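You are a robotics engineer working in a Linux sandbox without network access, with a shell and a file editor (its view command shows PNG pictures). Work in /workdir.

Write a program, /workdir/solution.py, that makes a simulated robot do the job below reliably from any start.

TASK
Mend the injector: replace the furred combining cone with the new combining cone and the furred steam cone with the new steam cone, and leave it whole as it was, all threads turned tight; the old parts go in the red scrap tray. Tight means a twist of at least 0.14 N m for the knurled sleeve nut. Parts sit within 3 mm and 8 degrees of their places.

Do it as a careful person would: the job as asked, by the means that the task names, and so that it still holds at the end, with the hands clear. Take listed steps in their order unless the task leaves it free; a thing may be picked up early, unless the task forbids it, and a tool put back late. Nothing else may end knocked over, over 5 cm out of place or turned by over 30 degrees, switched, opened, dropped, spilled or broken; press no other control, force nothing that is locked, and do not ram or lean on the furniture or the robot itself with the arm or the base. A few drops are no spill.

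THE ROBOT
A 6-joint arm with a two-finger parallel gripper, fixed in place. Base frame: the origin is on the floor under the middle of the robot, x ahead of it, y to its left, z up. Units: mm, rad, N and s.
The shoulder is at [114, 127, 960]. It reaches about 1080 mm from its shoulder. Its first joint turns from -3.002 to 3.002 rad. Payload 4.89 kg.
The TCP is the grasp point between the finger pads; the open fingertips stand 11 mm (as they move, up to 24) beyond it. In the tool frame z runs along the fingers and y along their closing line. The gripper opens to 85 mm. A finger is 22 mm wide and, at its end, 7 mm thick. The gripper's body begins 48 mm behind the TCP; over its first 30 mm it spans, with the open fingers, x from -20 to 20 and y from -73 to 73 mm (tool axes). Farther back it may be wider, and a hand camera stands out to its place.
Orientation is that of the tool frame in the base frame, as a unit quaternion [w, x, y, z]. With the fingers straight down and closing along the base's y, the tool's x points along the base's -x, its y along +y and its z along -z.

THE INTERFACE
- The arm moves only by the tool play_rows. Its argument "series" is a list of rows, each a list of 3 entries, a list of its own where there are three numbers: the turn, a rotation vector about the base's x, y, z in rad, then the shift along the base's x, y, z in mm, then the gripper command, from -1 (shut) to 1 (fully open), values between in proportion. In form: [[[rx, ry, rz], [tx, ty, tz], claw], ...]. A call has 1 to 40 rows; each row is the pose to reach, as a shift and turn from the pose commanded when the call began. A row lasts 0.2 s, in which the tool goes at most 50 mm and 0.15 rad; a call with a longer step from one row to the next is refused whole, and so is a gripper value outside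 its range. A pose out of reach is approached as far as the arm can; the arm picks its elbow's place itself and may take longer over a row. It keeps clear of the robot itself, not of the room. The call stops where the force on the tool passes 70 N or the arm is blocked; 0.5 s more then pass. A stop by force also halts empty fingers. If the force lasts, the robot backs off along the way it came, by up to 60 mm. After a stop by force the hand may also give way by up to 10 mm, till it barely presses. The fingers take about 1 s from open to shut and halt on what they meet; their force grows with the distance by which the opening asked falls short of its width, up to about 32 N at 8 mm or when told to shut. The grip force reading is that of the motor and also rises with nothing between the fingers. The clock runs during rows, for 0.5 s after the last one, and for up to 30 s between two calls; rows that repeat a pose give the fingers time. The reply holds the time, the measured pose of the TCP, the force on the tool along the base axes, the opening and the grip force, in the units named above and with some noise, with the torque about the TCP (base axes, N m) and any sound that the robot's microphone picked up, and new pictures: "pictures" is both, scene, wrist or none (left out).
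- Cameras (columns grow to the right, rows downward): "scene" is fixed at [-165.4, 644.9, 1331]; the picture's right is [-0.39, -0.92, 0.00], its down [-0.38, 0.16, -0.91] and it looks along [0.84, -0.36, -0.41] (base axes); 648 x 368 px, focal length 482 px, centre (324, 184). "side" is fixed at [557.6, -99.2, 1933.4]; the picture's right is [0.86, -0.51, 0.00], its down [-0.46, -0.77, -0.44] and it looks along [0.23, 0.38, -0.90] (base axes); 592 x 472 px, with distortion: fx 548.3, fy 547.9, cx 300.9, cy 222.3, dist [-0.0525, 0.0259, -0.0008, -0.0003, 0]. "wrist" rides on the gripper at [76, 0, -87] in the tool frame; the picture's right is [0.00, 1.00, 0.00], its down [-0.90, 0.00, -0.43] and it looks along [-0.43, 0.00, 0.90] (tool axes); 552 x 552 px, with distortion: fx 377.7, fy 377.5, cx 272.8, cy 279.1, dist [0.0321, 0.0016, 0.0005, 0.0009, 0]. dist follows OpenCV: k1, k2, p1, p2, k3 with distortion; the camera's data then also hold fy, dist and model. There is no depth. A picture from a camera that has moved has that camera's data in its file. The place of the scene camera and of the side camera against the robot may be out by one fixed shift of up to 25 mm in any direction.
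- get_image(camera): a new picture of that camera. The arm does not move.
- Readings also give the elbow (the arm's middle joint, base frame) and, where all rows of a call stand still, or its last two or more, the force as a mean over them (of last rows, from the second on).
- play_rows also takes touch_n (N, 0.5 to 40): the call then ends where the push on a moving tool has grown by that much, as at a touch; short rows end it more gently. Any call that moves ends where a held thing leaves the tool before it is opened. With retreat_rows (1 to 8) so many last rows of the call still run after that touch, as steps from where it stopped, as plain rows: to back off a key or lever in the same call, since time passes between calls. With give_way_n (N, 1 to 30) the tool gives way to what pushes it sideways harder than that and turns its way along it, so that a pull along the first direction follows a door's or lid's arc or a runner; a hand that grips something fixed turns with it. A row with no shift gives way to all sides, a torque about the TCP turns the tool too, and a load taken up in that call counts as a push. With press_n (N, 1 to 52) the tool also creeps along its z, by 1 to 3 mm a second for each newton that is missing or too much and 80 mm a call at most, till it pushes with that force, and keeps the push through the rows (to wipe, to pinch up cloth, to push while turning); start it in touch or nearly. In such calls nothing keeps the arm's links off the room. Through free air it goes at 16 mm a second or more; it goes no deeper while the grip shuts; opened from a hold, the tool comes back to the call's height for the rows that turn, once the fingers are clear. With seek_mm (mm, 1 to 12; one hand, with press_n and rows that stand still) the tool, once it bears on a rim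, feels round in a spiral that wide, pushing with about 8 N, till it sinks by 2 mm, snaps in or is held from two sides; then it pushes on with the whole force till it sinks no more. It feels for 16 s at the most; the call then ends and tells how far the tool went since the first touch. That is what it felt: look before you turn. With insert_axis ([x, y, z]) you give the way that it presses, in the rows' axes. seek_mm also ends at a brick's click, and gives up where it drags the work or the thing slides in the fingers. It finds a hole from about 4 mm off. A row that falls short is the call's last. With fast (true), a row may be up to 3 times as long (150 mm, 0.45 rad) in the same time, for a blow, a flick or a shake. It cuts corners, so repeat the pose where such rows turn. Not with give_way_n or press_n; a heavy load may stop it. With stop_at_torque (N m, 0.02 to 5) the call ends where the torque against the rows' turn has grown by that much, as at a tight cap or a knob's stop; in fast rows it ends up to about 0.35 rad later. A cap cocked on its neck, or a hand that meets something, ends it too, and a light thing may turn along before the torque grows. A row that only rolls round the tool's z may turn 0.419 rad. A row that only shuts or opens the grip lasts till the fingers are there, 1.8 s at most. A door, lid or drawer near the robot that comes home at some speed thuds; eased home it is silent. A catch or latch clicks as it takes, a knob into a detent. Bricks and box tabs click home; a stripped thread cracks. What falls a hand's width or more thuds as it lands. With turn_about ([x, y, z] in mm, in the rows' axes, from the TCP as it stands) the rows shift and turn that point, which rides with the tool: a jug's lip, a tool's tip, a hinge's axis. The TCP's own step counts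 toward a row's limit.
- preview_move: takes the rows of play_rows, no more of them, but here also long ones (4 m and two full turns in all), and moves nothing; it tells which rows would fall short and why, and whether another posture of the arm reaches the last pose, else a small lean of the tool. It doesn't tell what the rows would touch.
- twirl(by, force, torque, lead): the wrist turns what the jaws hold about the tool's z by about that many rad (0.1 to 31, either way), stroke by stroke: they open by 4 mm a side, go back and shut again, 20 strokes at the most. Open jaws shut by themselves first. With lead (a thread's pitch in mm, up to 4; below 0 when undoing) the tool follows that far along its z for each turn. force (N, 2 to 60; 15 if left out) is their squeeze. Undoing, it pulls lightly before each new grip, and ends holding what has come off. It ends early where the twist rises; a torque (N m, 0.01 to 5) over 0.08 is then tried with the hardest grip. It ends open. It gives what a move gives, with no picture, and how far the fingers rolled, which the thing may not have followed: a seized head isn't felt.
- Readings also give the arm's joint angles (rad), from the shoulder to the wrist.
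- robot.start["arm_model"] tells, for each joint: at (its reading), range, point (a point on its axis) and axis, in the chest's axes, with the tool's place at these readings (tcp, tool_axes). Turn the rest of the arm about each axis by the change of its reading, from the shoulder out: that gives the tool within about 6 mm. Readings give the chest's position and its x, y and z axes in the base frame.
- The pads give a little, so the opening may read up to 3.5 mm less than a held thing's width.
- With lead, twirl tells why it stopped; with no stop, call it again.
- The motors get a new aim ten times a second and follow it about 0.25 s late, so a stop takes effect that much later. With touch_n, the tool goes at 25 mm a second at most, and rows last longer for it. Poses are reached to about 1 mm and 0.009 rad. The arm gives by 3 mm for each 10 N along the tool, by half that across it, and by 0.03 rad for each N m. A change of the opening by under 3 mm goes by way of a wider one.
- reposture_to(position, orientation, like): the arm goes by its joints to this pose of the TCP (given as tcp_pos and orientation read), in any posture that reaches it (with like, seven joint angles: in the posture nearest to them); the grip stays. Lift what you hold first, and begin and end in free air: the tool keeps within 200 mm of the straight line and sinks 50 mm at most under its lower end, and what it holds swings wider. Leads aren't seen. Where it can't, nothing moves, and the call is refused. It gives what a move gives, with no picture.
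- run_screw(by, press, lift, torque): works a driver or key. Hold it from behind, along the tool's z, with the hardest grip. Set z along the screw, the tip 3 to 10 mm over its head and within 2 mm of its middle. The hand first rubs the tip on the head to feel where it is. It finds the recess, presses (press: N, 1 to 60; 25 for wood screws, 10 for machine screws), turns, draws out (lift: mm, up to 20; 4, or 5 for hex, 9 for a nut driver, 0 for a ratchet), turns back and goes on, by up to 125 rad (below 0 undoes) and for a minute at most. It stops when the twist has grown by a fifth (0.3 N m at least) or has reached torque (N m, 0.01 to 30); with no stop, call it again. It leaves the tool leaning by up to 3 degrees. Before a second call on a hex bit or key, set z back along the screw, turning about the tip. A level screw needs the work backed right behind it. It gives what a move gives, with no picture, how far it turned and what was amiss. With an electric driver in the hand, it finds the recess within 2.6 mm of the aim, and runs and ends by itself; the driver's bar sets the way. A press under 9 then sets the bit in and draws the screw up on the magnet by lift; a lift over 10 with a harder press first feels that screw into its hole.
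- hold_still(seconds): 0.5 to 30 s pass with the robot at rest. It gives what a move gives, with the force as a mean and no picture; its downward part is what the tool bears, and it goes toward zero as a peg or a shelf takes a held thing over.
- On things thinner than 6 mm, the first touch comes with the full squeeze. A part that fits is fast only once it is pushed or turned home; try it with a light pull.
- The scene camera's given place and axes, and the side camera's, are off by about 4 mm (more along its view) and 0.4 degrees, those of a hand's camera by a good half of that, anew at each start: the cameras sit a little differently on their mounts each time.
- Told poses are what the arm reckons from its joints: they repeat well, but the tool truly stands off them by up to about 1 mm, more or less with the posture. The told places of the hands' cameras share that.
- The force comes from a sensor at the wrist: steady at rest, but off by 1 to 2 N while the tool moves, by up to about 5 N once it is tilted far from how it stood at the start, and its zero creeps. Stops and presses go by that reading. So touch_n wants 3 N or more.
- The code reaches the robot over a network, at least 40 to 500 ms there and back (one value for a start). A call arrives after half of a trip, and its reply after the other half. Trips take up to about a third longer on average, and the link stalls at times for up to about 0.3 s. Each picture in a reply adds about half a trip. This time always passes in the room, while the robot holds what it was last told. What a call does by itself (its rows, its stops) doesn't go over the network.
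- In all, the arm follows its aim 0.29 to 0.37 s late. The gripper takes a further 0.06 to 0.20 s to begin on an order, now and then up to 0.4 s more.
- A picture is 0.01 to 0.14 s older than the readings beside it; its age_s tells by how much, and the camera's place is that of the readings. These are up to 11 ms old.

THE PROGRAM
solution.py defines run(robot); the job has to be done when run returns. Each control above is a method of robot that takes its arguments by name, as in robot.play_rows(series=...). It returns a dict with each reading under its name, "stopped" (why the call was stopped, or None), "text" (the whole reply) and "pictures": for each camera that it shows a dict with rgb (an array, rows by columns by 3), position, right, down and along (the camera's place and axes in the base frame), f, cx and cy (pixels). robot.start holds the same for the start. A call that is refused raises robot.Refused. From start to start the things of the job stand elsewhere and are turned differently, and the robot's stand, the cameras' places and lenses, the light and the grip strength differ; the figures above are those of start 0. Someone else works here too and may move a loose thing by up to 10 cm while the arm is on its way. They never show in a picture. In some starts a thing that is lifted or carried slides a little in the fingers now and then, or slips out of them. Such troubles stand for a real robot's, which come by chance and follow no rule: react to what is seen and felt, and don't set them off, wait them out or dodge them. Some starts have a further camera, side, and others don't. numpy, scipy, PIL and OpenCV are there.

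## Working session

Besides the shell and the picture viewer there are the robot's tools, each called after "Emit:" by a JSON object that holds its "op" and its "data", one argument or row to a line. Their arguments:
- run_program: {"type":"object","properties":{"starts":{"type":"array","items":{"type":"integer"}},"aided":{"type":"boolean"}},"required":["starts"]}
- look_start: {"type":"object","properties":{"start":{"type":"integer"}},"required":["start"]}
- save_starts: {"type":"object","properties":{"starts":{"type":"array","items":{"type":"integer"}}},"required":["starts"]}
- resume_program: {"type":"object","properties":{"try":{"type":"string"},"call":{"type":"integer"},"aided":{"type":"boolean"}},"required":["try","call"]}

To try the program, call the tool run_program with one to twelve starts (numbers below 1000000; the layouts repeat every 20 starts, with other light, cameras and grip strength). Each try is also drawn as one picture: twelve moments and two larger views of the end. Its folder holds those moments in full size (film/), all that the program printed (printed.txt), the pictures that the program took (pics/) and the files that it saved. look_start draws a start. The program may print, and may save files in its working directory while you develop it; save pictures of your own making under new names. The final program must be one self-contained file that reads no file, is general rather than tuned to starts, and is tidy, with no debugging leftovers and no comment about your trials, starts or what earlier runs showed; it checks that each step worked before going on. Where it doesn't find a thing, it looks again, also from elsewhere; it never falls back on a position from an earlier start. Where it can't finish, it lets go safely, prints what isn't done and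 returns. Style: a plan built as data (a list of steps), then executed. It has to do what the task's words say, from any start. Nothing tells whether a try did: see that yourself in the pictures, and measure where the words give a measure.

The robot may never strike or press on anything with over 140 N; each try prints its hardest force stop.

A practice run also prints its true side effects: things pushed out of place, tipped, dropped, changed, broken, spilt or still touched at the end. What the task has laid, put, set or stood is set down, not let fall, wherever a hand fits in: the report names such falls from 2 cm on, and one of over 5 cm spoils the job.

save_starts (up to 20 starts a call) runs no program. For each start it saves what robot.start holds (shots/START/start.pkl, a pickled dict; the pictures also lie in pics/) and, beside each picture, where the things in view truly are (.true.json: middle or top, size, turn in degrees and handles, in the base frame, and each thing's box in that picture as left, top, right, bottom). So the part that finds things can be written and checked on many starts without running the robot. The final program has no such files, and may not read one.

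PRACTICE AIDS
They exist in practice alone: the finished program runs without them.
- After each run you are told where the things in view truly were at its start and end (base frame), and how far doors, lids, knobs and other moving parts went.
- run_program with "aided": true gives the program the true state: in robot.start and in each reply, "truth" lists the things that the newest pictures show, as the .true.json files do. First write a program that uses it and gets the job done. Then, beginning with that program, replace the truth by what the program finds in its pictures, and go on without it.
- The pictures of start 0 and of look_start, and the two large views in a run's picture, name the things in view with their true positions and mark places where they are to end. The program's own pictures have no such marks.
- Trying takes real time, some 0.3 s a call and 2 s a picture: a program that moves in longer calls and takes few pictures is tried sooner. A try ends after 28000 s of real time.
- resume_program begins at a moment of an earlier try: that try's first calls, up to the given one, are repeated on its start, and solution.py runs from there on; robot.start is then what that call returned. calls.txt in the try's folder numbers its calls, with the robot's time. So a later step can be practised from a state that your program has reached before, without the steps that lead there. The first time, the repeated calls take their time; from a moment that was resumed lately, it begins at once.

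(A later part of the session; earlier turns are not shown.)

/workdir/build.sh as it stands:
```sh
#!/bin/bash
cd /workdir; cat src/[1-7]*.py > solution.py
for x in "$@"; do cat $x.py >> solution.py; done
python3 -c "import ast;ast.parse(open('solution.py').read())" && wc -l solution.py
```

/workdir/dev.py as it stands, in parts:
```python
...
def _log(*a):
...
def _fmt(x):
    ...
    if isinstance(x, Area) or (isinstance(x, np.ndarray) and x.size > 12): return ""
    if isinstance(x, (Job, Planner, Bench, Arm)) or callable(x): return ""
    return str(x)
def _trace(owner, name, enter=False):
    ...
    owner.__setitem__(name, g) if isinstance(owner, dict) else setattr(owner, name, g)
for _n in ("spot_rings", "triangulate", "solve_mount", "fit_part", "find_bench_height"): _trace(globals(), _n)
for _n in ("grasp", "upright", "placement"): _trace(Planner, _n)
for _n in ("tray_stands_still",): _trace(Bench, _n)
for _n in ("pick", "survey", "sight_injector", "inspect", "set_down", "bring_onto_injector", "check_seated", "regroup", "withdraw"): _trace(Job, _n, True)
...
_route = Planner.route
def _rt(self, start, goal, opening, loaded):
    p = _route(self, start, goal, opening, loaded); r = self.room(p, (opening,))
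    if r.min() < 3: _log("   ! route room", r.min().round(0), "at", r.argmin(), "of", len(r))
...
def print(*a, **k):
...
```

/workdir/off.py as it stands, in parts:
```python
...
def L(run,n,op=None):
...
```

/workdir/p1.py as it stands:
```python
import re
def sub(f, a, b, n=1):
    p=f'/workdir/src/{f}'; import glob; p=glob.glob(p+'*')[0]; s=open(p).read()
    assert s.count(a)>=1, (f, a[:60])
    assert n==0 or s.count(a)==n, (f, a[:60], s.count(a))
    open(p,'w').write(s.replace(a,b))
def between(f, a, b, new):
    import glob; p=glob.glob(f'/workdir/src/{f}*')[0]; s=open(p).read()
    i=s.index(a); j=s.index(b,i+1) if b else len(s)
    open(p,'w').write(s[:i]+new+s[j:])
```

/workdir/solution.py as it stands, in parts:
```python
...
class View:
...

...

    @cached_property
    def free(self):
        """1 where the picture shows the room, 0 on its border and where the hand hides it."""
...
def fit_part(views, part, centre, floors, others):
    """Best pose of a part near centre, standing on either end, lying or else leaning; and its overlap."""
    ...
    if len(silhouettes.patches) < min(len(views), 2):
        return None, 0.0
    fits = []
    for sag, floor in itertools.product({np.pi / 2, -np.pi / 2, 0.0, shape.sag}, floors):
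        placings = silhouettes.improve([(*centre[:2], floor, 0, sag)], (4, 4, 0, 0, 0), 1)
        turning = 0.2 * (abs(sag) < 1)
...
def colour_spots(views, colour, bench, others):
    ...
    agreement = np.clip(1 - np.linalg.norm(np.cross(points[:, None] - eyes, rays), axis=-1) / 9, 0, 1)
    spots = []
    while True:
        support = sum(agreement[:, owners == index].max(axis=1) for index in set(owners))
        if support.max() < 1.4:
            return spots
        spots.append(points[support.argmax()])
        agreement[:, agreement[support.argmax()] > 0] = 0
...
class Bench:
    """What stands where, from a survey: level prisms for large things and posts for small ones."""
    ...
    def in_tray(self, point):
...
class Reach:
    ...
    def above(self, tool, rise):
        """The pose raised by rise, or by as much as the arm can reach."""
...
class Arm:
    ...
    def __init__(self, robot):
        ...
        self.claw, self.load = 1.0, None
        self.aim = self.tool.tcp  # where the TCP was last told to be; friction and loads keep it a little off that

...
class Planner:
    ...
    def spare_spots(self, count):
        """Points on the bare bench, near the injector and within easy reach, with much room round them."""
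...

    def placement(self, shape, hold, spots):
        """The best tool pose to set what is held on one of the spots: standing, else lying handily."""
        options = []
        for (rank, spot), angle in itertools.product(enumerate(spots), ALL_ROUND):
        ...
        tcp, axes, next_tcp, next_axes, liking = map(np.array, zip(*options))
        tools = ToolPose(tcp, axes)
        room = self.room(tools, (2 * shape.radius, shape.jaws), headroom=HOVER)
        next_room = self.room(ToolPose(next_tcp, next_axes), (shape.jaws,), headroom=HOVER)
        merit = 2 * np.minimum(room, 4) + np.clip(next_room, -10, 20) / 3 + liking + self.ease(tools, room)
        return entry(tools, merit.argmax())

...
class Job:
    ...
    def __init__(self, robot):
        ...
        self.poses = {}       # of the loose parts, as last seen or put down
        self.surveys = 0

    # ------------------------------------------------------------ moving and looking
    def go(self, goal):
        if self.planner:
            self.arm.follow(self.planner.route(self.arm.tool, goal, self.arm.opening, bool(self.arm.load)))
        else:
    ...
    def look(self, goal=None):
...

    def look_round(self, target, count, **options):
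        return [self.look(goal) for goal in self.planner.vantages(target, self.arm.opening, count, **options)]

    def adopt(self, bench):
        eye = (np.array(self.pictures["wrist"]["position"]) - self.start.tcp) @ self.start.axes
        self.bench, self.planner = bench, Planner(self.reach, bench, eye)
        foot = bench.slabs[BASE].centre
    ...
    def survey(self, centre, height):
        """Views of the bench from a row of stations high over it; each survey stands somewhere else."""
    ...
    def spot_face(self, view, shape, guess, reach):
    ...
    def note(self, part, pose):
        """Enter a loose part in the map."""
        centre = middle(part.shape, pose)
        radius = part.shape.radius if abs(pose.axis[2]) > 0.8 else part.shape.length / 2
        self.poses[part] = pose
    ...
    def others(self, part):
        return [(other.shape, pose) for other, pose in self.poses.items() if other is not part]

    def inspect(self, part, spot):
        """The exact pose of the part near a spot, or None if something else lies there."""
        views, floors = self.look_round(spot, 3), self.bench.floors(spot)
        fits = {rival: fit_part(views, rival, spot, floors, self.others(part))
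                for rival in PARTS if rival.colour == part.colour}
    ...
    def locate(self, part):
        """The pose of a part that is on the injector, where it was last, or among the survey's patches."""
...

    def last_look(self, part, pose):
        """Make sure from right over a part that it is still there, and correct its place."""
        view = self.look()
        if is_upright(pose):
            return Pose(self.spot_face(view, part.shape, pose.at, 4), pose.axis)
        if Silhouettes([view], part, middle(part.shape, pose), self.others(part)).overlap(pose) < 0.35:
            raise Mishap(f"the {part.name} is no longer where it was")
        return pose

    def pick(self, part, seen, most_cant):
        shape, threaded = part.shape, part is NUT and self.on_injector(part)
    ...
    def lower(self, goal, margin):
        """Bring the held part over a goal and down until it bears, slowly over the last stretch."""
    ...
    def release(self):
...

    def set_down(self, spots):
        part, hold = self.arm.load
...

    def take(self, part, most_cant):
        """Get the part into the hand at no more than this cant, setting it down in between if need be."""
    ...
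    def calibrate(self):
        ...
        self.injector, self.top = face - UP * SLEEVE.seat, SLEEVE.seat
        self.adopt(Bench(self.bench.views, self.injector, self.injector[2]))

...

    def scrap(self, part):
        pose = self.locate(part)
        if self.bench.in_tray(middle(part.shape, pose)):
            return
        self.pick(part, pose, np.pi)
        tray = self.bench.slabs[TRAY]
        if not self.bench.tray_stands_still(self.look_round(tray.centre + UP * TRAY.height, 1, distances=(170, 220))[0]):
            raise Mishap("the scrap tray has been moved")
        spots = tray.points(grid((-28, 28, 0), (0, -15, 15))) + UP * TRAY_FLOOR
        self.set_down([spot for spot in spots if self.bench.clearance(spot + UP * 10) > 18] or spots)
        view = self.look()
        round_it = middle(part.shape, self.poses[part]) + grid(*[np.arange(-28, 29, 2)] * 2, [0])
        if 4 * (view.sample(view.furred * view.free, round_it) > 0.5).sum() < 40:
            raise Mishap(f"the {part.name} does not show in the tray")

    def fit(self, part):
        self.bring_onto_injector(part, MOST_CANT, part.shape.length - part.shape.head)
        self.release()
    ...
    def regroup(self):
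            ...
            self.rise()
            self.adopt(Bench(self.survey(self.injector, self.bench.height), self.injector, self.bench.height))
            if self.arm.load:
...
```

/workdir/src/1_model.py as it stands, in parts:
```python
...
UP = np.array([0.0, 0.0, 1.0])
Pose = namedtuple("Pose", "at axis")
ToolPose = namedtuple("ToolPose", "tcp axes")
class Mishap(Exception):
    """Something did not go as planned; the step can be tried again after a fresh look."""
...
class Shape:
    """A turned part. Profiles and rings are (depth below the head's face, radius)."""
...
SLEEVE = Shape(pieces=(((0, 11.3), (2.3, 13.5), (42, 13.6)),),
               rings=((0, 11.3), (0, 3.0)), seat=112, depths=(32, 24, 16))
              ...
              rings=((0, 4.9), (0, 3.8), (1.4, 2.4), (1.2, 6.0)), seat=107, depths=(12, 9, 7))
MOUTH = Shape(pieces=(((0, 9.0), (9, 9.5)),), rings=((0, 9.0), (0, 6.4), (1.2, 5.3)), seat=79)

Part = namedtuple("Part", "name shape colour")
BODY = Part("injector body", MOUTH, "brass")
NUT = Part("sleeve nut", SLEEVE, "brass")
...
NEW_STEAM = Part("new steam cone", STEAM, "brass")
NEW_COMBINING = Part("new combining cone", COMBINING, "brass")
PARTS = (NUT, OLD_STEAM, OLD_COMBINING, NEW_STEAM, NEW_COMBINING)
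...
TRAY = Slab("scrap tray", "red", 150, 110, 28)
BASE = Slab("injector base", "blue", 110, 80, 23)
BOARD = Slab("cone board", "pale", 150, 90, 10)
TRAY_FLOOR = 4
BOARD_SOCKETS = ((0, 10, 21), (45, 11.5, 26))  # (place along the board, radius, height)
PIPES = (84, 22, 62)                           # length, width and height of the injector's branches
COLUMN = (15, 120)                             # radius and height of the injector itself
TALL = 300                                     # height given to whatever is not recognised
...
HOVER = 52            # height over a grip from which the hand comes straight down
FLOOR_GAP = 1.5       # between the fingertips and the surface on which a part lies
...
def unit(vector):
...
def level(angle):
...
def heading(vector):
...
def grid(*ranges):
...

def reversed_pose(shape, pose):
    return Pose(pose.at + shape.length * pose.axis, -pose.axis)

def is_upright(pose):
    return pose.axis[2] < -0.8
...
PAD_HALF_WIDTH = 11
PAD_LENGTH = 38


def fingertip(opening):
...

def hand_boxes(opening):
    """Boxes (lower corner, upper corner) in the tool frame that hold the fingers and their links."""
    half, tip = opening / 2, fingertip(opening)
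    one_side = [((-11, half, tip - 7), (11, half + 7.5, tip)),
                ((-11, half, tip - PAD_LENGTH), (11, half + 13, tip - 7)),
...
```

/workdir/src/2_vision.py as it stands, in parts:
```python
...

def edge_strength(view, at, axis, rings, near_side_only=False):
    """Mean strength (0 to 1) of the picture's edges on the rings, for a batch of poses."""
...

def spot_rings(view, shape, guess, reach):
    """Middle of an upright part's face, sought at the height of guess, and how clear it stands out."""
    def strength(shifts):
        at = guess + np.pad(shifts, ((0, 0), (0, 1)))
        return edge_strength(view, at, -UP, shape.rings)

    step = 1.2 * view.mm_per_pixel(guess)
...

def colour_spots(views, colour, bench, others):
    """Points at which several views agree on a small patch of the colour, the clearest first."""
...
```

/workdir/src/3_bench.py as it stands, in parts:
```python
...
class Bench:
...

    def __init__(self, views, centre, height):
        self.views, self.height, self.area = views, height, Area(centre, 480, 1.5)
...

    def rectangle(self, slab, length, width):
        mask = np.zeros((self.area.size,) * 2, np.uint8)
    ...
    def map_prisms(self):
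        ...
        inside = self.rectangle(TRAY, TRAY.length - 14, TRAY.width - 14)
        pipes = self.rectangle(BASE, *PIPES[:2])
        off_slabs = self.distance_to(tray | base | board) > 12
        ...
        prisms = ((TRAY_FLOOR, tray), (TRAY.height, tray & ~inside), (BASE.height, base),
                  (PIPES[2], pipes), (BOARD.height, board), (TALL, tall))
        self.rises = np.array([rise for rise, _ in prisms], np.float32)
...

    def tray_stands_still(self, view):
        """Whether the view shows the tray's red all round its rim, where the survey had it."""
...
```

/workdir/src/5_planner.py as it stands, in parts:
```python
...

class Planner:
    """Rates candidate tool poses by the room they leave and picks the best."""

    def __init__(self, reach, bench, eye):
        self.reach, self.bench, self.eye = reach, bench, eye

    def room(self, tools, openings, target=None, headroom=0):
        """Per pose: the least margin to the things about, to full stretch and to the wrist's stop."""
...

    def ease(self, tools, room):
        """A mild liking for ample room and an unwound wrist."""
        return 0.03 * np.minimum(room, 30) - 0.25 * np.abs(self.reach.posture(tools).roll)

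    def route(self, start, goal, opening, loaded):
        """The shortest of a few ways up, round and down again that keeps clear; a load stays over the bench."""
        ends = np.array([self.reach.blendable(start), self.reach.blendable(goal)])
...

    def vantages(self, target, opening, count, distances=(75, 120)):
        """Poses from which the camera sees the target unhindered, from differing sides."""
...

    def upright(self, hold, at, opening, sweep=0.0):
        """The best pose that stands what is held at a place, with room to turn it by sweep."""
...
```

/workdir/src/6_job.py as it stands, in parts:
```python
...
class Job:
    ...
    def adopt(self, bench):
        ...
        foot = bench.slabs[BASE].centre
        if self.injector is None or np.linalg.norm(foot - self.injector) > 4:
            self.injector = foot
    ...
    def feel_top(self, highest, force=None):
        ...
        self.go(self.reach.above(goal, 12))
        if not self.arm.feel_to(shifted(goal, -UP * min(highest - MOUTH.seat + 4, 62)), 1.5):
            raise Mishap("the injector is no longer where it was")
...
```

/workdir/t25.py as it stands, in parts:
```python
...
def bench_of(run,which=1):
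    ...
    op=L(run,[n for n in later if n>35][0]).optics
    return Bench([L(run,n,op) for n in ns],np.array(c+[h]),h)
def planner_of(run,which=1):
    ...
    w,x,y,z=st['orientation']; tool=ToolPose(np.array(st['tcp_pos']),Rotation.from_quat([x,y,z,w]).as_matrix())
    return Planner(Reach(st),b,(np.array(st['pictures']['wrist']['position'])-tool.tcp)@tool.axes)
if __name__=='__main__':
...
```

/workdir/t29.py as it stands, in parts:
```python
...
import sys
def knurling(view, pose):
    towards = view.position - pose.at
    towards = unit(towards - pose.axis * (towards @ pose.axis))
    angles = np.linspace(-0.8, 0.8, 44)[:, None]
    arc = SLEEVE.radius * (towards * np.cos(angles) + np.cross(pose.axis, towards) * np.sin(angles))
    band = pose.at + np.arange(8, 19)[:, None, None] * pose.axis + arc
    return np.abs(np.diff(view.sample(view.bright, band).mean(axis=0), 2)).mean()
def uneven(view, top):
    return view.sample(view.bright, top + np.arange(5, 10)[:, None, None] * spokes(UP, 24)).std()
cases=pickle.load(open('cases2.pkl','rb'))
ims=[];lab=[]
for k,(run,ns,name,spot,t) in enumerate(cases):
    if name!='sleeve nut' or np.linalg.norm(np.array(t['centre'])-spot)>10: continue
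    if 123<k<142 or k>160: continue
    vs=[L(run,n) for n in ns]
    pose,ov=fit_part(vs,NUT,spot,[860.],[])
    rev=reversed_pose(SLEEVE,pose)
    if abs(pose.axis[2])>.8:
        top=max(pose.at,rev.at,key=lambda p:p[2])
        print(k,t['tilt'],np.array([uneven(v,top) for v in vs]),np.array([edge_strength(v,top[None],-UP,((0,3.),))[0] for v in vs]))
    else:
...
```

View /workdir/viz/a.png

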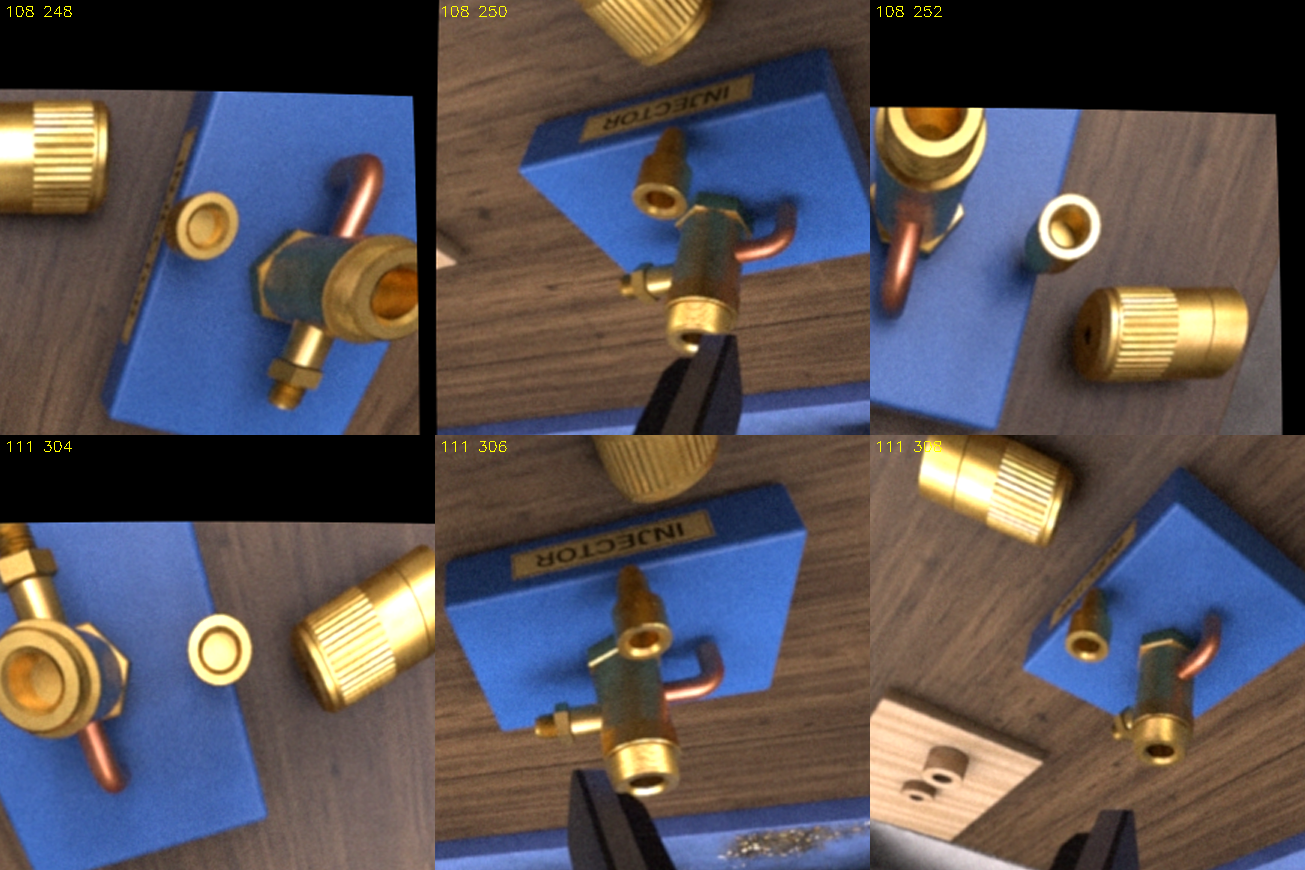

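```bash
cd /workdir && cp -r src src_017 && cat > e1.py <<'E'
from p1 import *
# ---- model
sub('1', '''MOUTH = Shape(pieces=(((0, 9.0), (9, 9.5)),), rings=((0, 9.0), (0, 6.4), (1.2, 5.3)), seat=79)
''', '''CASTING = Shape(pieces=(((0, 9.0), (3, 11.5), (53, 13.0)),), rings=((0, 9.0), (0, 6.4), (1.2, 5.3)), seat=79)
BRANCHES = Shape(pieces=(((0, 9.0), (84, 9.0)),), rings=(), seat=54)  # they run along the injector's base
''')
sub('1','BODY = Part("injector body", MOUTH, "brass")','BODY = Part("injector body", CASTING, "brass")')
sub('6','MOUTH.seat','CASTING.seat')
sub('1','110, 80, 23)','110, 80, 26)')
sub('1','''PIPES = (84, 22, 62)                           # length, width and height of the injector's branches
''','')
sub('1','''def hand_boxes(opening):''','''def kept_above(tools, floor, opening):
    """The poses, raised where a fingertip's corner would come too near a floor."""
    reaches = tools.axes[..., 2, :] * (PAD_HALF_WIDTH, opening / 2 + FINGER_THICKNESS, fingertip(opening))
    lowest = tools.tcp[..., 2] - np.abs(reaches).sum(axis=-1)
    return shifted(tools, UP * np.maximum(floor + FLOOR_GAP - lowest, 0)[..., None])


def hand_boxes(opening):''')
sub('1','''PAD_LENGTH = 38
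''','''PAD_LENGTH = 38
FINGER_THICKNESS = 7.5
''')
sub('1','(11, half + 7.5, tip))','(11, half + FINGER_THICKNESS, tip))')
# ---- vision
between('2','def edge_strength','def spot_rings','''def ring_strength(view, faces, rings):
    """Mean strength (0 to 1) of the picture's edges on the rings of an upright part, for a batch of places."""
    around, gap = spokes(UP, 32), 0.9 * view.mm_per_pixel(faces.mean(axis=0))
    strengths = []
    for depth, radius in rings:
        centres = faces[:, None] - depth * UP
        inner, outer = (view.sample(view.log, centres + (radius + side) * around) for side in (-gap, gap))
        step = np.linalg.norm(inner - outer, axis=-1)
        strengths.append((step / (step + 0.3)).mean(axis=-1))
    return np.mean(strengths, axis=0)


''')
sub('2','''        at = guess + np.pad(shifts, ((0, 0), (0, 1)))
        return edge_strength(view, at, -UP, shape.rings)
''','''        return ring_strength(view, guess + np.pad(shifts, ((0, 0), (0, 1))), shape.rings)
''')
sub('2','''def colour_spots(''','''def knurling(view, pose):
    """How ribbed the sleeve nut looks where the pose has its knurled band."""
    across = unit(np.cross(pose.axis, view.position - pose.at))
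    angles = np.linspace(-0.8, 0.8, 44)[:, None]
    arc = SLEEVE.radius * (np.cross(across, pose.axis) * np.cos(angles) + across * np.sin(angles))
    band = pose.at + np.arange(8, 19)[:, None, None] * pose.axis + arc
    return np.abs(np.diff(view.sample(view.bright, band).mean(axis=0), 2)).mean()


def right_way_round(views, pose):
    """The sleeve nut's outline is alike both ways round; its knurl or its flat face tells which holds."""
    ways = (pose, Pose(pose.at + SLEEVE.length * pose.axis, -pose.axis))
    if not is_on_end(pose):
        return max(ways, key=lambda way: sum(knurling(view, way) for view in views))
    upright, upended = sorted(ways, key=lambda way: way.axis[2])
    face = upright.at + np.arange(5, 10)[:, None, None] * spokes(UP, 24)
    return upright if np.median([view.sample(view.bright, face).std() for view in views]) < 0.18 else upended


def colour_spots(''')
between('1','def reversed_pose','def is_upright','''def is_on_end(pose):
    return abs(pose.axis[2]) > 0.8


''')
# ---- bench
between('3','    def __init__(self, views, centre, height):','    def rectangle','''    def __init__(self, views, centre, height, earlier=None):
        self.views, self.height, self.area = views, height, Area(centre, 480, 1.5)
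        self.slabs = {slab: find_slab(views, slab, self.area, height) or earlier and earlier.slabs[slab]
                      for slab in (TRAY, BASE, BOARD)}
        for slab in (TRAY, BASE):
            if self.slabs[slab] is None:
                raise Mishap(f"the {slab.name} is not in view")
        foot, along = self.slabs[BASE].centre, level(self.slabs[BASE].yaw)
        self.fixtures = [(part.shape, Pose(foot + UP * part.shape.seat, -UP)) for part in (BODY, NEW_COMBINING, NEW_STEAM)]
        self.fixtures.append((BRANCHES, Pose(foot + UP * BRANCHES.seat - along * BRANCHES.length / 2, along)))
        self.map_prisms()
        self.sockets = self.find_sockets()
        self.loose = [Post(spot + UP * 18, 10) for colour in ("brass", "furred") for spot in self.spots(colour, self.fixtures)]

    def spots(self, colour, others):
        """Where small things of this colour lie about, apart from those already known."""
        return [spot for spot in colour_spots(self.views, colour, self.height, others)
                if self.area.look_up(self.searchable, spot) and spot[2] < self.floors(spot).max() + 48]

''')
sub('3','pipes = self.rectangle(BASE, *PIPES[:2])','pipes = self.rectangle(BASE, BRANCHES.length, 2 * BRANCHES.radius + 4)')
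sub('3','(PIPES[2], pipes)','(BRANCHES.seat + BRANCHES.radius, pipes)')
between('3','    def tray_stands_still',None,'''    def sight_room(self, eyes, target):
        """How closely the line of sight from each eye to a target passes by other things."""
        lines = target + unit(eyes - target)[..., None, :] * np.arange(6, 150, 6)[:, None]
        return self.clearance(lines, target).min(axis=-1)

    def tray_spots(self):
        """Points on the tray's floor, well inside its walls; the empty ones, if there are any."""
        spots = self.slabs[TRAY].points(grid((-28, 28, 0), (0, -15, 15))) + UP * TRAY_FLOOR
        return [spot for spot in spots if self.clearance(spot + UP * 10) > 18] or spots

''')
E
python3 e1.py && cat > t31.py <<'E'
from off import *
from t25 import bench_of
cases=pickle.load(open('cases2.pkl','rb'))
b=bench_of('017_start33',1)
ims=[];lab=[]
for k in (108,111):
    run,ns,name,spot,t=cases[k]
    for n in ns:
        v=L(run,n); u=v.pixels(spot+UP*15)
        im=v.rgb.copy(); m=v.uncovered(b.fixtures)
        cv2.drawContours(im,cv2.findContours((m<.5).astype(np.uint8),cv2.RETR_LIST,cv2.CHAIN_APPROX_SIMPLE)[0],-1,(0,255,0),1)
        teal=(v.redness<-0.1)&(v.yellowness>-0.22)
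        mm=np.stack([v.brass*255,np.maximum(v.brass,teal)*255,v.furred*255],-1).astype(np.uint8)
        ims+= [np.clip(crop(im,u[0],u[1],145,1.1)*1.2,0,255).astype(np.uint8),crop(mm,u[0],u[1],145,1.1)]; lab+=[f'{k} {n}','']
sheet(ims,4,'a',lab)
v=L('017_start33',252); u=v.pixels(np.array([636,545,893.])).astype(int)
print(v.redness[u[1]-6:u[1]+14:3,u[0]-15:u[0]+15:3],v.yellowness[u[1]-6:u[1]+14:3,u[0]-15:u[0]+15:3],v.bright[u[1]-6:u[1]+14:3,u[0]-15:u[0]+15:3],sep='\n')
E
python3 t31.py
```

```text
[[-0.23 -0.36 -0.31 -0.25 -0.02 -0.03 -0.04 -0.    0.02  0.07]
 [-0.21 -0.37 -0.37 -0.32 -0.1   0.01 -0.03 -0.04 -0.02  0.02]
 [-0.22 -0.38 -0.38 -0.34 -0.25 -0.03  0.04 -0.   -0.03 -0.03]
 [-0.22 -0.33 -0.43 -0.38 -0.3  -0.21 -0.    0.14  0.09  0.05]
 [-0.23 -0.39 -0.38 -0.39 -0.33 -0.2  -0.    0.21  0.28  0.32]
 [-0.34 -0.45 -0.39 -0.35 -0.25 -0.08  0.14  0.27  0.32  0.32]
 [-0.35 -0.39 -0.35 -0.2  -0.07  0.08  0.2   0.25  0.2   0.15]]
[[-0.31 -0.2  -0.13 -0.02  0.14  0.1   0.11  0.18  0.3   0.4 ]
 [-0.29 -0.15 -0.1  -0.06  0.03  0.17  0.11  0.09  0.13  0.2 ]
 [-0.25 -0.16 -0.08 -0.08 -0.05  0.07  0.16  0.1   0.09  0.09]
 [-0.26 -0.18 -0.09 -0.1  -0.1  -0.01  0.12  0.25  0.26  0.23]
 [-0.36 -0.24 -0.13 -0.11 -0.07 -0.02  0.1   0.28  0.53  0.86]
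 [-0.43 -0.3  -0.2  -0.09 -0.08  0.    0.18  0.36  0.52  0.59]
 [-0.49 -0.47 -0.36 -0.2  -0.03  0.04  0.18  0.31  0.24  0.1 ]]
[[4.31 4.06 4.13 4.12 4.6  5.38 5.47 5.21 5.12 5.21]
 [4.2  4.07 4.11 4.11 4.14 4.87 5.41 5.47 5.38 5.21]
 [4.15 4.01 4.06 4.1  4.03 4.1  4.76 5.3  5.45 5.47]
 [3.97 3.97 4.05 4.06 4.04 4.02 4.03 4.28 4.75 5.03]
 [3.73 3.83 3.98 4.04 4.05 3.98 3.98 3.88 3.92 3.89]
 [3.51 3.66 3.85 3.96 3.98 3.97 3.93 3.83 3.81 3.77]
 [3.58 3.54 3.67 3.81 3.97 3.97 3.89 3.86 4.03 4.22]]
```

View /workdir/viz/a.png

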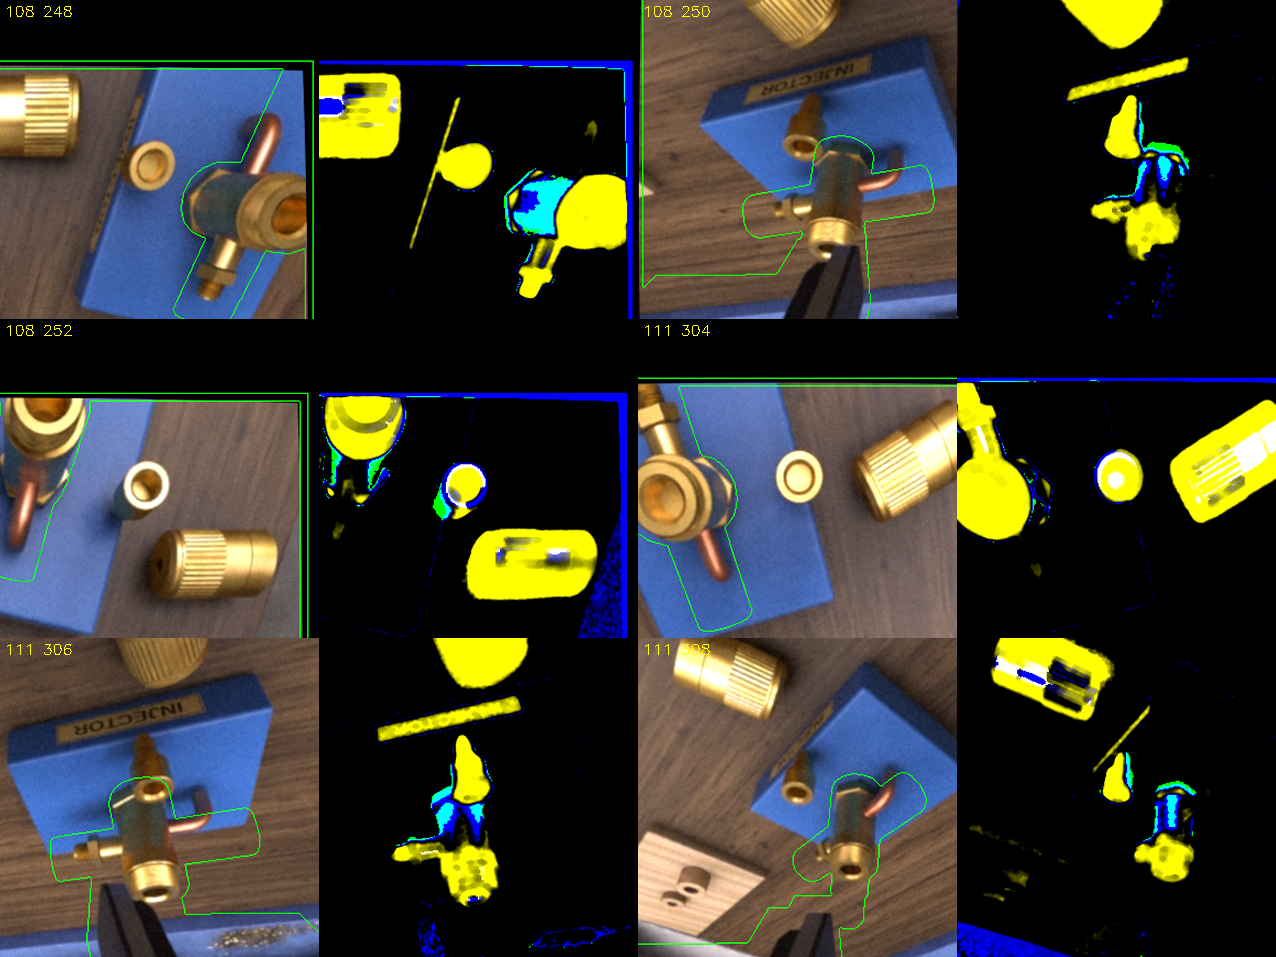

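```bash
cd /workdir && cat > e2.py <<'E'
from p1 import *
# ---- planner
between('5','    def __init__(self, reach, bench, eye):','    def room','''    def __init__(self, arm, reach, bench):
        self.arm, self.reach, self.bench = arm, reach, bench

''')
between('5','    def ease','    def route','''    def ease(self, tools, room):
        """A mild liking for ample room and for a wrist that is unwound and has little to turn."""
        roll = self.reach.posture(tools).roll
        return 0.03 * np.minimum(room, 30) - 0.15 * (np.abs(roll) + np.abs(roll - self.reach.posture(self.arm.tool).roll))

''')
between('5','    def route','    def vantages','''    def route(self, goal):
        """The shortest of a few ways up, round and down again that keeps clear; a load stays over the bench."""
        ends = np.array([self.reach.blendable(self.arm.tool), self.reach.blendable(goal)])
        injector = self.bench.slabs[BASE].centre
        open_air = injector - 200 * level(heading(injector))

        def cost(path):
            tightness = np.maximum(18 - self.room(shifted(path, -UP * 22), (self.arm.opening,), headroom=22), 0)
            overhang = np.maximum(60 - self.bench.area.look_up(self.bench.depth, path.tcp), 0)
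            return len(path.tcp) + 0.02 * (tightness ** 2).sum() + 0.03 * bool(self.arm.load) * overhang.sum()

        ways = []
        for rise in (0, 130, 180, 240, 340):
            raised = ends.copy()
            raised[:, 2] = np.maximum(raised[:, 2], self.bench.height + rise)
            ways += [raised, raised[:1], raised[1:]]
            for pull in (0.3, 0.7):
                pulled = raised.copy()
                pulled[:, :2] += pull * (open_air[:2] - raised[:, :2])
                ways += [pulled, [raised[0], *pulled, raised[1]]]
        return min((path_through([ends[0], *way, ends[1]]) for way in ways), key=cost)

''')
between('5','    def vantages','    def upright','''    def vantages(self, target, count):
        """Poses from which the camera sees the target unhindered, from differing sides."""
        yaw, lean, *offset = grid(ALL_ROUND[::2], (0, 0.3, -0.3, 0.55, -0.55), (30, 75), (0, 50, -50), (75, 120)).T
        axes = tool_axes(yaw, lean)
        tools = ToolPose(target - rotated(axes, np.transpose(offset)), axes)
        sights = tools.tcp + axes @ self.arm.eye - target
        room = self.room(shifted(tools, -UP * 22), (self.arm.opening,), headroom=22)
        merit = (np.minimum(room, 18) / 4 + np.minimum(self.bench.sight_room(target + sights, target), 14) / 6
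                 - np.linalg.norm(sights, axis=1) / 100 - np.abs(lean) + self.ease(tools, room))
        for _ in range(count):
            best = merit.argmax()
            yield entry(tools, best)
            merit -= 3 * np.maximum(1 - np.linalg.norm(unit(sights) - unit(sights[best]), axis=1) / 0.75, 0)

    def grasp(self, shape, pose, most_cant):
        """The best way to grip a part's head from above, so that few new grips will bring its cant down enough."""
        tools, off_centre = upright_grips(shape, pose) if is_upright(pose) else fallen_grips(shape, pose)
        along = (pose.at + np.arange(0.25, shape.head, 0.5)[:, None] * pose.axis - tools.tcp[:, None]) @ tools.axes
        inside = fingertip(2 * shape.radius) - along[..., 2]
        gripped = ((np.abs(along[..., 0]) < PAD_HALF_WIDTH) & (inside > 1) & (inside < PAD_LENGTH)).mean(axis=1)
        cant = np.arccos(np.clip(tools.axes[..., 2] @ pose.axis, -1, 1))
        regrips = sum(cant > limit for limit in {max(most_cant, limit) for limit in (0, MOST_CANT, MOST_CANT + np.pi / 2)})
        room = self.room(tools, (2 * shape.radius, shape.jaws), middle(shape, pose), HOVER)
        merit = (np.minimum(room, 4.5) + 4 * np.minimum(gripped, 0.7) - 100 * (gripped < 0.25) - 0.1 * off_centre
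                 - 1.5 * cant - 0.5 * (cant > 0.05) - 4 * regrips - 8 * np.abs(tools.axes[:, 2, 1]) + self.ease(tools, room))
        if room[merit.argmax()] < -6:
            raise Mishap("there is no room for the fingers")
        return entry(tools, merit.argmax())

''')
sub('5','''class Planner:''','''def fingers_at(points, axes, aside, shape):
    """Tool poses whose fingertips' edge, shut on a part's head, runs through the points, aside of its middle."""
    return ToolPose(points - axes[..., 0] * aside[:, None] - axes[..., 2] * fingertip(2 * shape.radius), axes)


def upright_grips(shape, pose):
    """Ways to grip a standing part, and how far each is off the middle of the pads."""
    yaw, lean, depth, aside = grid(ALL_ROUND, (0, 0.17, -0.17, 0.35, -0.35, 0.55, -0.55), shape.depths, (0, 6, -6)).T
    return fingers_at(pose.at + depth[:, None] * pose.axis, tool_axes(yaw, lean), aside, shape), np.abs(aside)


def fallen_grips(shape, pose):
    """Ways to grip a part that lies or stands on its face, and how far each is from the face."""
    rolls = ALL_ROUND[:12] if is_on_end(pose) else (0, 0.2, -0.2, 0.4, -0.4)
    yaw, lean, roll, depth = grid(heading(pose.axis) + np.array([0, np.pi]), STEEPEST_LEAN * np.linspace(-1, 1, 9), rolls,
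                                  shape.head * np.array([0.1, 0.35, 0.55, 0.75, 1, 1.3])).T
    axes = Rotation.from_rotvec(roll[:, None] * pose.axis).as_matrix() @ tool_axes(yaw, lean)
    beyond = 9 * unit(axes[..., 2] - (axes[..., 2] @ pose.axis)[:, None] * pose.axis * 0.999) * (not is_on_end(pose))
    tools = fingers_at(pose.at + depth[:, None] * pose.axis + beyond, axes, PAD_HALF_WIDTH * np.sign(lean.round(3)), shape)
    return kept_above(tools, underside(shape, pose), shape.jaws), depth / 2


class Planner:''')
E
echo
```

```text
(no output)
```

```bash
cd /workdir && python3 - <<'E'
s=open('e2.py').read()
s=s.replace('''    beyond = 9 * unit(axes[..., 2] - (axes[..., 2] @ pose.axis)[:, None] * pose.axis * 0.999) * (not is_on_end(pose))
    tools = fingers_at(pose.at + depth[:, None] * pose.axis + beyond, axes,''','''    tools = fingers_at(pose.at + depth[:, None] * pose.axis - 9 * UP, axes,''')
open('e2.py','w').write(s)
E
cat >> e2.py <<'E'
sub('5','''        tools = ToolPose(tcp, axes)
        room = self.room(tools, (2 * shape.radius, shape.jaws), headroom=HOVER)''','''        tools = kept_above(ToolPose(tcp, axes), spots[0][2], shape.jaws)
        room = self.room(tools, (2 * shape.radius, shape.jaws), headroom=HOVER)''')
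sub('5','''        merit = 2 * np.minimum(room, 4) + np.clip(next_room, -10, 20) / 3 + liking + self.ease(tools, room)
''','''        merit = (2 * np.minimum(room, 4) + np.clip(next_room, -10, 20) / 3 + liking
                 - 0.2 * (tools.tcp - tcp)[:, 2] + self.ease(tools, room))
''')
sub('5','''        for _ in range(count):
            best = places[merit.argmax()]
            yield best
            merit[np.linalg.norm(places - best, axis=1) < 32] = -np.inf
''','''        spots = []
        for _ in range(count):
            spots.append(places[merit.argmax()])
            merit[np.linalg.norm(places - spots[-1], axis=1) < 32] = -np.inf
        return spots
''')
# ---- arm
sub('4','''        self.aim = self.tool.tcp  # where''','''        self.eye = (np.array(robot.start["pictures"]["wrist"]["position"]) - self.tool.tcp) @ self.tool.axes
        self.aim = self.tool.tcp  # where''')
# ---- job
sub('6','self.planner.route(self.arm.tool, goal, self.arm.opening, bool(self.arm.load))','self.planner.route(goal)')
between('6','    def look_round','    def adopt','')
sub('6','''        eye = (np.array(self.pictures["wrist"]["position"]) - self.start.tcp) @ self.start.axes
        self.bench, self.planner = bench, Planner(self.reach, bench, eye)''','''        self.bench, self.planner = bench, Planner(self.arm, self.reach, bench)''')
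sub('6','if abs(pose.axis[2]) > 0.8 else','if is_on_end(pose) else')
sub('6','''        return [(other.shape, pose) for other, pose in self.poses.items() if other is not part]''',
'''        return self.bench.fixtures + [(other.shape, pose) for other, pose in self.poses.items() if other is not part]''')
sub('6','''        views, floors = self.look_round(spot, 3), self.bench.floors(spot)
        fits = {rival: fit_part(views, rival, spot, floors, self.others(part))''','''        views = [self.look(goal) for goal in self.planner.vantages(spot, 3)]
        fits = {rival: fit_part(views, rival, spot, self.bench.floors(spot), self.others(part))''')
sub('6','''            return None
        if is_upright(pose):''','''            return None
        if part is NUT:
            pose = right_way_round(views, pose)
        if is_upright(pose):''')
between('6','    def last_look','    def pick','''    def last_look(self, part, pose):
        """Make sure from right over a standing part that it is still there, and correct its place."""
        tool = self.arm.tool
        if not is_upright(pose) or self.bench.sight_room(tool.tcp + tool.axes @ self.arm.eye, pose.at) < 0:
            return pose
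        return Pose(self.spot_face(self.look(), part.shape, pose.at, 4), pose.axis)

''')
between('6','    def set_down','    def take','''    def set_down(self, goal):
        part, hold = self.arm.load
        self.lower(goal, 14)
        if self.arm.tool.tcp[2] > goal.tcp[2] + 14:
            raise Mishap(f"something is in the way of the {part.name}")
        self.note(part, held_pose(goal, hold))
        self.release()

    def put_aside(self):
        self.set_down(self.planner.placement(self.planner.spare_spots(24)))

''')
sub('5','''    def placement(self, shape, hold, spots):
        """The best tool pose to set what is held on one of the spots: standing, else lying handily."""
        options = []''','''    def placement(self, spots):
        """The best tool pose to set what is held on one of the spots: standing, else lying handily."""
        shape, hold, options = self.arm.load.part.shape, self.arm.load.hold, []''')
between('6','    def scrap','    def fit','''    def scrap(self, part):
        """Stand the part in the tray; if it has fallen in there, make one try to set it down properly."""
        pose = self.locate(part)
        if self.bench.in_tray(middle(part.shape, pose)):
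            if part in self.fallen_in:
                return
            self.fallen_in.add(part)
        self.pick(part, pose, np.pi)
        goal = self.planner.placement(self.bench.tray_spots())
        spot = middle(part.shape, held_pose(goal, self.arm.load.hold))
        if self.look(self.reach.above(goal, HOVER)).share("red", np.append(spot[:2], self.bench.height) + 26 * spokes(UP, 32)) < 0.7:
            raise Mishap("the scrap tray has been moved")
        self.set_down(goal)
        if self.look().share("furred", spot + grid(*[np.arange(-24, 25, 2)] * 2, [0])) < 0.015:
            raise Mishap(f"the {part.name} does not show in the tray")

''')
sub('6','''        self.surveys = 0
''','''        self.fallen_in = set()
        self.surveys = 0
''')
sub('6','''self.adopt(Bench(self.survey(self.injector, self.bench.height), self.injector, self.bench.height))''',
'''self.adopt(Bench(self.survey(self.injector, self.bench.height), self.injector, self.bench.height, self.bench))''')
sub('6','self.adopt(Bench(self.bench.views, self.injector, self.injector[2]))','self.adopt(Bench(self.bench.views, self.injector, self.injector[2]))')
sub('2','''    @cached_property
    def free(self):''','''    def share(self, colour, points):
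        """How much of the colour there is on those of the points that show."""
        shown = self.sample(self.free, points)
        return (self.sample(getattr(self, colour).astype(np.float32), points) * shown).sum() / (shown.sum() + 1e-6)

    @cached_property
    def free(self):''') if 0 else None
sub('1','''    @cached_property
    def free(self):''','''    def share(self, colour, points):
        """How much of the colour there is on those of the points that show."""
        shown = self.sample(self.free, points)
        return (self.sample(getattr(self, colour).astype(np.float32), points) * shown).sum() / (shown.sum() + 1e-6)

    @cached_property
    def free(self):''') if 'def free' in open('src/1_model.py').read() else sub('2','''    @cached_property
    def free(self):''','''    def share(self, colour, points):
        """How much of the colour there is on those of the points that show."""
        shown = self.sample(self.free, points)
        return (self.sample(getattr(self, colour).astype(np.float32), points) * shown).sum() / (shown.sum() + 1e-6)

    @cached_property
    def free(self):''')
E
python3 e2.py && ./build.sh && python3 -m pyflakes solution.py 2>&1 | head; grep -n "self.start\b\|self.pictures" solution.py
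```

```text
1469 solution.py
python3.13: No module named pyflakes
1070:        self.start = self.arm.tool
1071:        self.pictures = robot.start["pictures"]
1072:        self.optics = Optics(self.pictures["wrist"])
1340:        camera = self.pictures["scene"]
1343:        views, area, heights = [], Area(np.zeros(3), 1300, 5), self.start.tcp[2] - np.arange(180, 520, 7)
1346:            views.append(self.look(ToolPose(620 * level(yaw) + UP * (self.start.tcp[2] + 60), tool_axes(yaw, 0.3))))
```

```bash
cd /workdir && python3 - <<'E'
from p1 import *
sub('6','spokes(UP, 32)) < 0.7:','spokes(UP, 32)) < 0.6:')
s=open('t25.py').read()
s=s.replace("    return Planner(Reach(st),b,(np.array(st['pictures']['wrist']['position'])-tool.tcp)@tool.axes)","""    class A: pass
    a=A(); a.eye=(np.array(st['pictures']['wrist']['position'])-tool.tcp)@tool.axes; a.opening=20; a.load=None
    f=b.slabs[BASE].centre; a.tool=ToolPose(f+UP*200,tool_axes(heading(f)))
    return Planner(a,Reach(st),b)""")
s=s.replace("    return Bench([L(run,n,op) for n in ns],np.array(c+[h]),h)","    return Bench([L(run,n,op) for n in ns],np.array(c+[h]),h,bench_of(run,1) if which>1 else None)")
open('t25.py','w').write(s)
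d=open('dev.py').read()
d=d.replace('for _n in ("tray_stands_still",): _trace(Bench, _n)','_trace(View, "share")')
d=d.replace('''def _rt(self, start, goal, opening, loaded):
    p = _route(self, start, goal, opening, loaded); r = self.room(p, (opening,))''','''def _rt(self, goal):
    p = _route(self, goal); r = self.room(p, (self.arm.opening,))
    if self.arm.load and len(p.tcp) > 2: _log("   . carry rows", len(p.tcp), "top", p.tcp[:, 2].max().round())''')
d=d.replace('''isinstance(x, (Job, Planner, Bench, Arm))''','''isinstance(x, (Job, Planner, Bench, Arm))''')
d=d.replace('"fit_part", "find_bench_height")','"fit_part", "find_bench_height", "right_way_round")')
open('dev.py','w').write(d)
E
cat > t32.py <<'E'
from off import *
from t25 import *
import os
for run in sorted(os.listdir('runs')):
    if int(run[:3])<16: continue
    b=bench_of(run,1); v=L(run,b.views[2].n); 
    later=sorted(int(re.search(r'v(\d+)',f)[1]) for f in glob.glob(f'runs/{run}/v*.pkl'))
    t=L(run,[n for n in later if n>35][0]).truth
    tb=[x for k,x in t.items() if k.endswith('sleeve nut')][0]
    print(run,b.slabs[BASE].centre[:2]-tb['centre'][:2],[p.top.round().tolist() for p in b.loose])
E
python3 t32.py
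```

```text
016_start10 [1.87 0.49] [[579.0, 585.0, 891.0], [481.0, 497.0, 895.0], [398.0, 860.0, 895.0]]
016_start11 [-1.02  1.88] [[611.0, 499.0, 896.0], [663.0, 611.0, 904.0], [432.0, 969.0, 896.0]]
016_start12 [0.81 0.68] [[521.0, 510.0, 892.0], [571.0, 453.0, 896.0], [399.0, 934.0, 892.0]]
016_start13 [0.17 0.82] [[751.0, 530.0, 900.0], [786.0, 318.0, 892.0], [538.0, 864.0, 896.0], [479.0, 559.0, 884.0], [421.0, 611.0, 904.0]]
016_start2 [-0.17  0.04] [[747.0, 308.0, 895.0], [774.0, 389.0, 887.0], [468.0, 859.0, 895.0]]
016_start3 [-0.01  0.71] [[614.0, 418.0, 904.0], [478.0, 454.0, 888.0], [432.0, 823.0, 900.0]]
016_start6 [ 0.62 -0.39] [[764.0, 458.0, 892.0], [581.0, 436.0, 896.0], [467.0, 860.0, 892.0]]
016_start8 [0.42 1.53] [[453.0, 566.0, 887.0], [680.0, 427.0, 903.0], [551.0, 637.0, 943.0], [397.0, 935.0, 891.0], [491.0, 479.0, 899.0], [215.0, 738.0, 903.0], [231.0, 723.0, 907.0], [457.0, 497.0, 911.0]]
017_start15 [0.89 0.42] [[765.0, 395.0, 892.0], [765.0, 251.0, 912.0], [505.0, 759.0, 888.0]]
017_start16 [0.04 0.24] [[606.0, 387.0, 900.0], [432.0, 828.0, 892.0], [751.0, 357.0, 904.0]]
017_start18 [-0.44  2.31] [[694.0, 526.0, 888.0], [679.0, 426.0, 904.0], [396.0, 935.0, 892.0]]
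017_start19 [1.48 1.  ] [[587.0, 432.0, 900.0], [653.0, 437.0, 904.0], [433.0, 895.0, 896.0]]
017_start26 [-0.01  2.32] [[579.0, 437.0, 900.0], [760.0, 459.0, 896.0], [468.0, 867.0, 892.0]]
017_start30 [1.02 1.  ] [[579.0, 587.0, 888.0], [480.0, 499.0, 892.0], [400.0, 863.0, 892.0]]
017_start33 [-0.15  1.35] [[752.0, 533.0, 896.0], [788.0, 320.0, 888.0], [537.0, 858.0, 900.0]]
017_start51 [-2.22  1.52] [[664.0, 615.0, 896.0], [611.0, 502.0, 892.0], [430.0, 970.0, 892.0]]
```

```bash
cd /workdir && python3 - <<'E'
from p1 import *
sub('6','np.linalg.norm(foot - self.injector) > 4','np.linalg.norm(foot - self.injector) > 5')
sub('6','part.shape, pose.at, 4), pose.axis)','part.shape, pose.at, 6), pose.axis)')
E
cat > t33.py <<'E'
from off import *
from t25 import *
import sys
cases=pickle.load(open('cases2.pkl','rb'))
P={p.name:p for p in PARTS}; B={}
for k in map(int,sys.argv[1:]):
    run,ns,name,spot,t=cases[k]
    b=B[run]=B.get(run) or bench_of(run,1)
    vs=[L(run,n) for n in ns]; part=P[name]
    near=np.linalg.norm(np.array(t['centre'])-spot)<30
    out=[]
    for variant in (0,1):
        if variant:
            for v in vs: v.__dict__['blue']=v.redness<-0.1
        pose,ov=fit_part(vs,part,spot,b.floors(spot),b.fixtures); out.append(ov)
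    riv=[fit_part(vs,r,spot,b.floors(spot),b.fixtures)[1] for r in PARTS if r.colour==part.colour and r is not part]
    print(k,name,'TRUE' if near else 'false',(middle(part.shape,pose)-t['centre']) if near else '',np.array(out),np.array(riv),b.floors(spot))
E
python3 t33.py 108 110 111 109 52 67 74 89 105 107 112
cat > t34.py <<'E'
from off import *
from t25 import *
for which in (3,4,5):
    b=bench_of('017_start15',which)
    for s in b.spots('brass',b.fixtures):
        print(which,s,fit_part(b.views,NUT,s,b.floors(s),b.fixtures))
E
python3 t34.py
```

```text
108 new combining cone TRUE [0.47 0.54 0.37] [0.66 0.65] [0.   0.72] [886.37 860.37]
110 new combining cone TRUE [-0.24  1.42  0.37] [0.64 0.65] [0.   0.71] [886.37 860.37]
111 new combining cone TRUE [-0.28  1.03  0.37] [0.71 0.73] [0.39 0.69] [886.37 860.37]
109 new combining cone false  [0.64 0.64] [0.41 0.53] [860.37]
52 sleeve nut false  [0.45 0.45] [0.51 0.58] [860.47]
67 sleeve nut false  [0.42 0.42] [0.55 0.63] [859.98]
74 sleeve nut false  [0.45 0.45] [0.56 0.61] [859.54]
89 sleeve nut false  [0.48 0.48] [0.51 0.58] [859.88]
105 sleeve nut TRUE [ 1.31  2.21 -0.03] [0.88 0.88] [0.52 0.5 ] [860.37]
107 new combining cone TRUE [0.96 1.01 0.37] [0.9 0.9] [0.27 0.65] [860.37]
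112 new steam cone TRUE [1.33 0.41 0.37] [0.89 0.89] [0.19 0.68] [860.37]
3 [692.49 484.73 914.47] (Pose(at=array([699.49, 491.73, 928.47]), axis=array([ 0.,  0., -1.])), 0.6741190552711487)
3 [502.63 753.97 878.47] (Pose(at=array([503.63, 756.72, 902.47]), axis=array([ 0.,  0., -1.])), 0.4513522982597351)
4 [693.17 487.33 910.47] (Pose(at=array([698.17, 491.33, 928.47]), axis=array([ 0.,  0., -1.])), 0.6894868016242981)
4 [502.43 753.84 878.47] (Pose(at=array([505.43, 761.84, 902.47]), axis=array([ 0.,  0., -1.])), 0.59432053565979)
5 [692.36 485.13 914.47] (Pose(at=array([698.86, 490.63, 928.47]), axis=array([ 0.,  0., -1.])), 0.6846830248832703)
5 [502.82 754.23 878.47] (Pose(at=array([502.82, 758.48, 902.47]), axis=array([ 0.,  0., -1.])), 0.4390967786312103)
```

```bash
cd /workdir && cat > t35.py <<'E'
from off import *
from t25 import *
import sys
cases=pickle.load(open('cases2.pkl','rb'))
P={p.name:p for p in PARTS}; B={}; ims=[];lab=[]
for k in map(int,sys.argv[1:]):
    run,ns,name,spot,t=cases[k]
    b=B[run]=B.get(run) or bench_of(run,1)
    vs=[L(run,n) for n in ns]; part=P[name]
    pose,ov=fit_part(vs,part,spot,b.floors(spot),b.fixtures); s=Silhouettes(vs,part,spot,b.fixtures)
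    for m,(v,zoom,off,col,w,_) in zip(s.masks(pose),s.patches):
        warp=np.column_stack([zoom*np.eye(2),off])*2
        im=np.clip(cv2.warpAffine(v.rgb,warp,(224,224))*1.2,0,255).astype(np.uint8)
        mm=cv2.resize((np.stack([col,col,np.maximum(col*0,1-w)],-1)*255).astype(np.uint8),(224,224))
        c=cv2.findContours(cv2.resize(m,(224,224)),cv2.RETR_LIST,cv2.CHAIN_APPROX_SIMPLE)[0]
        cv2.drawContours(mm,c,-1,(255,0,0),1); cv2.drawContours(im,c,-1,(255,0,0),1); ims+=[im,mm]; lab+=[f'{k} {ov:.2f}','']
sheet(ims,6,'a',lab)
E
python3 t35.py 108 111 109
```

```text
(no output)
```

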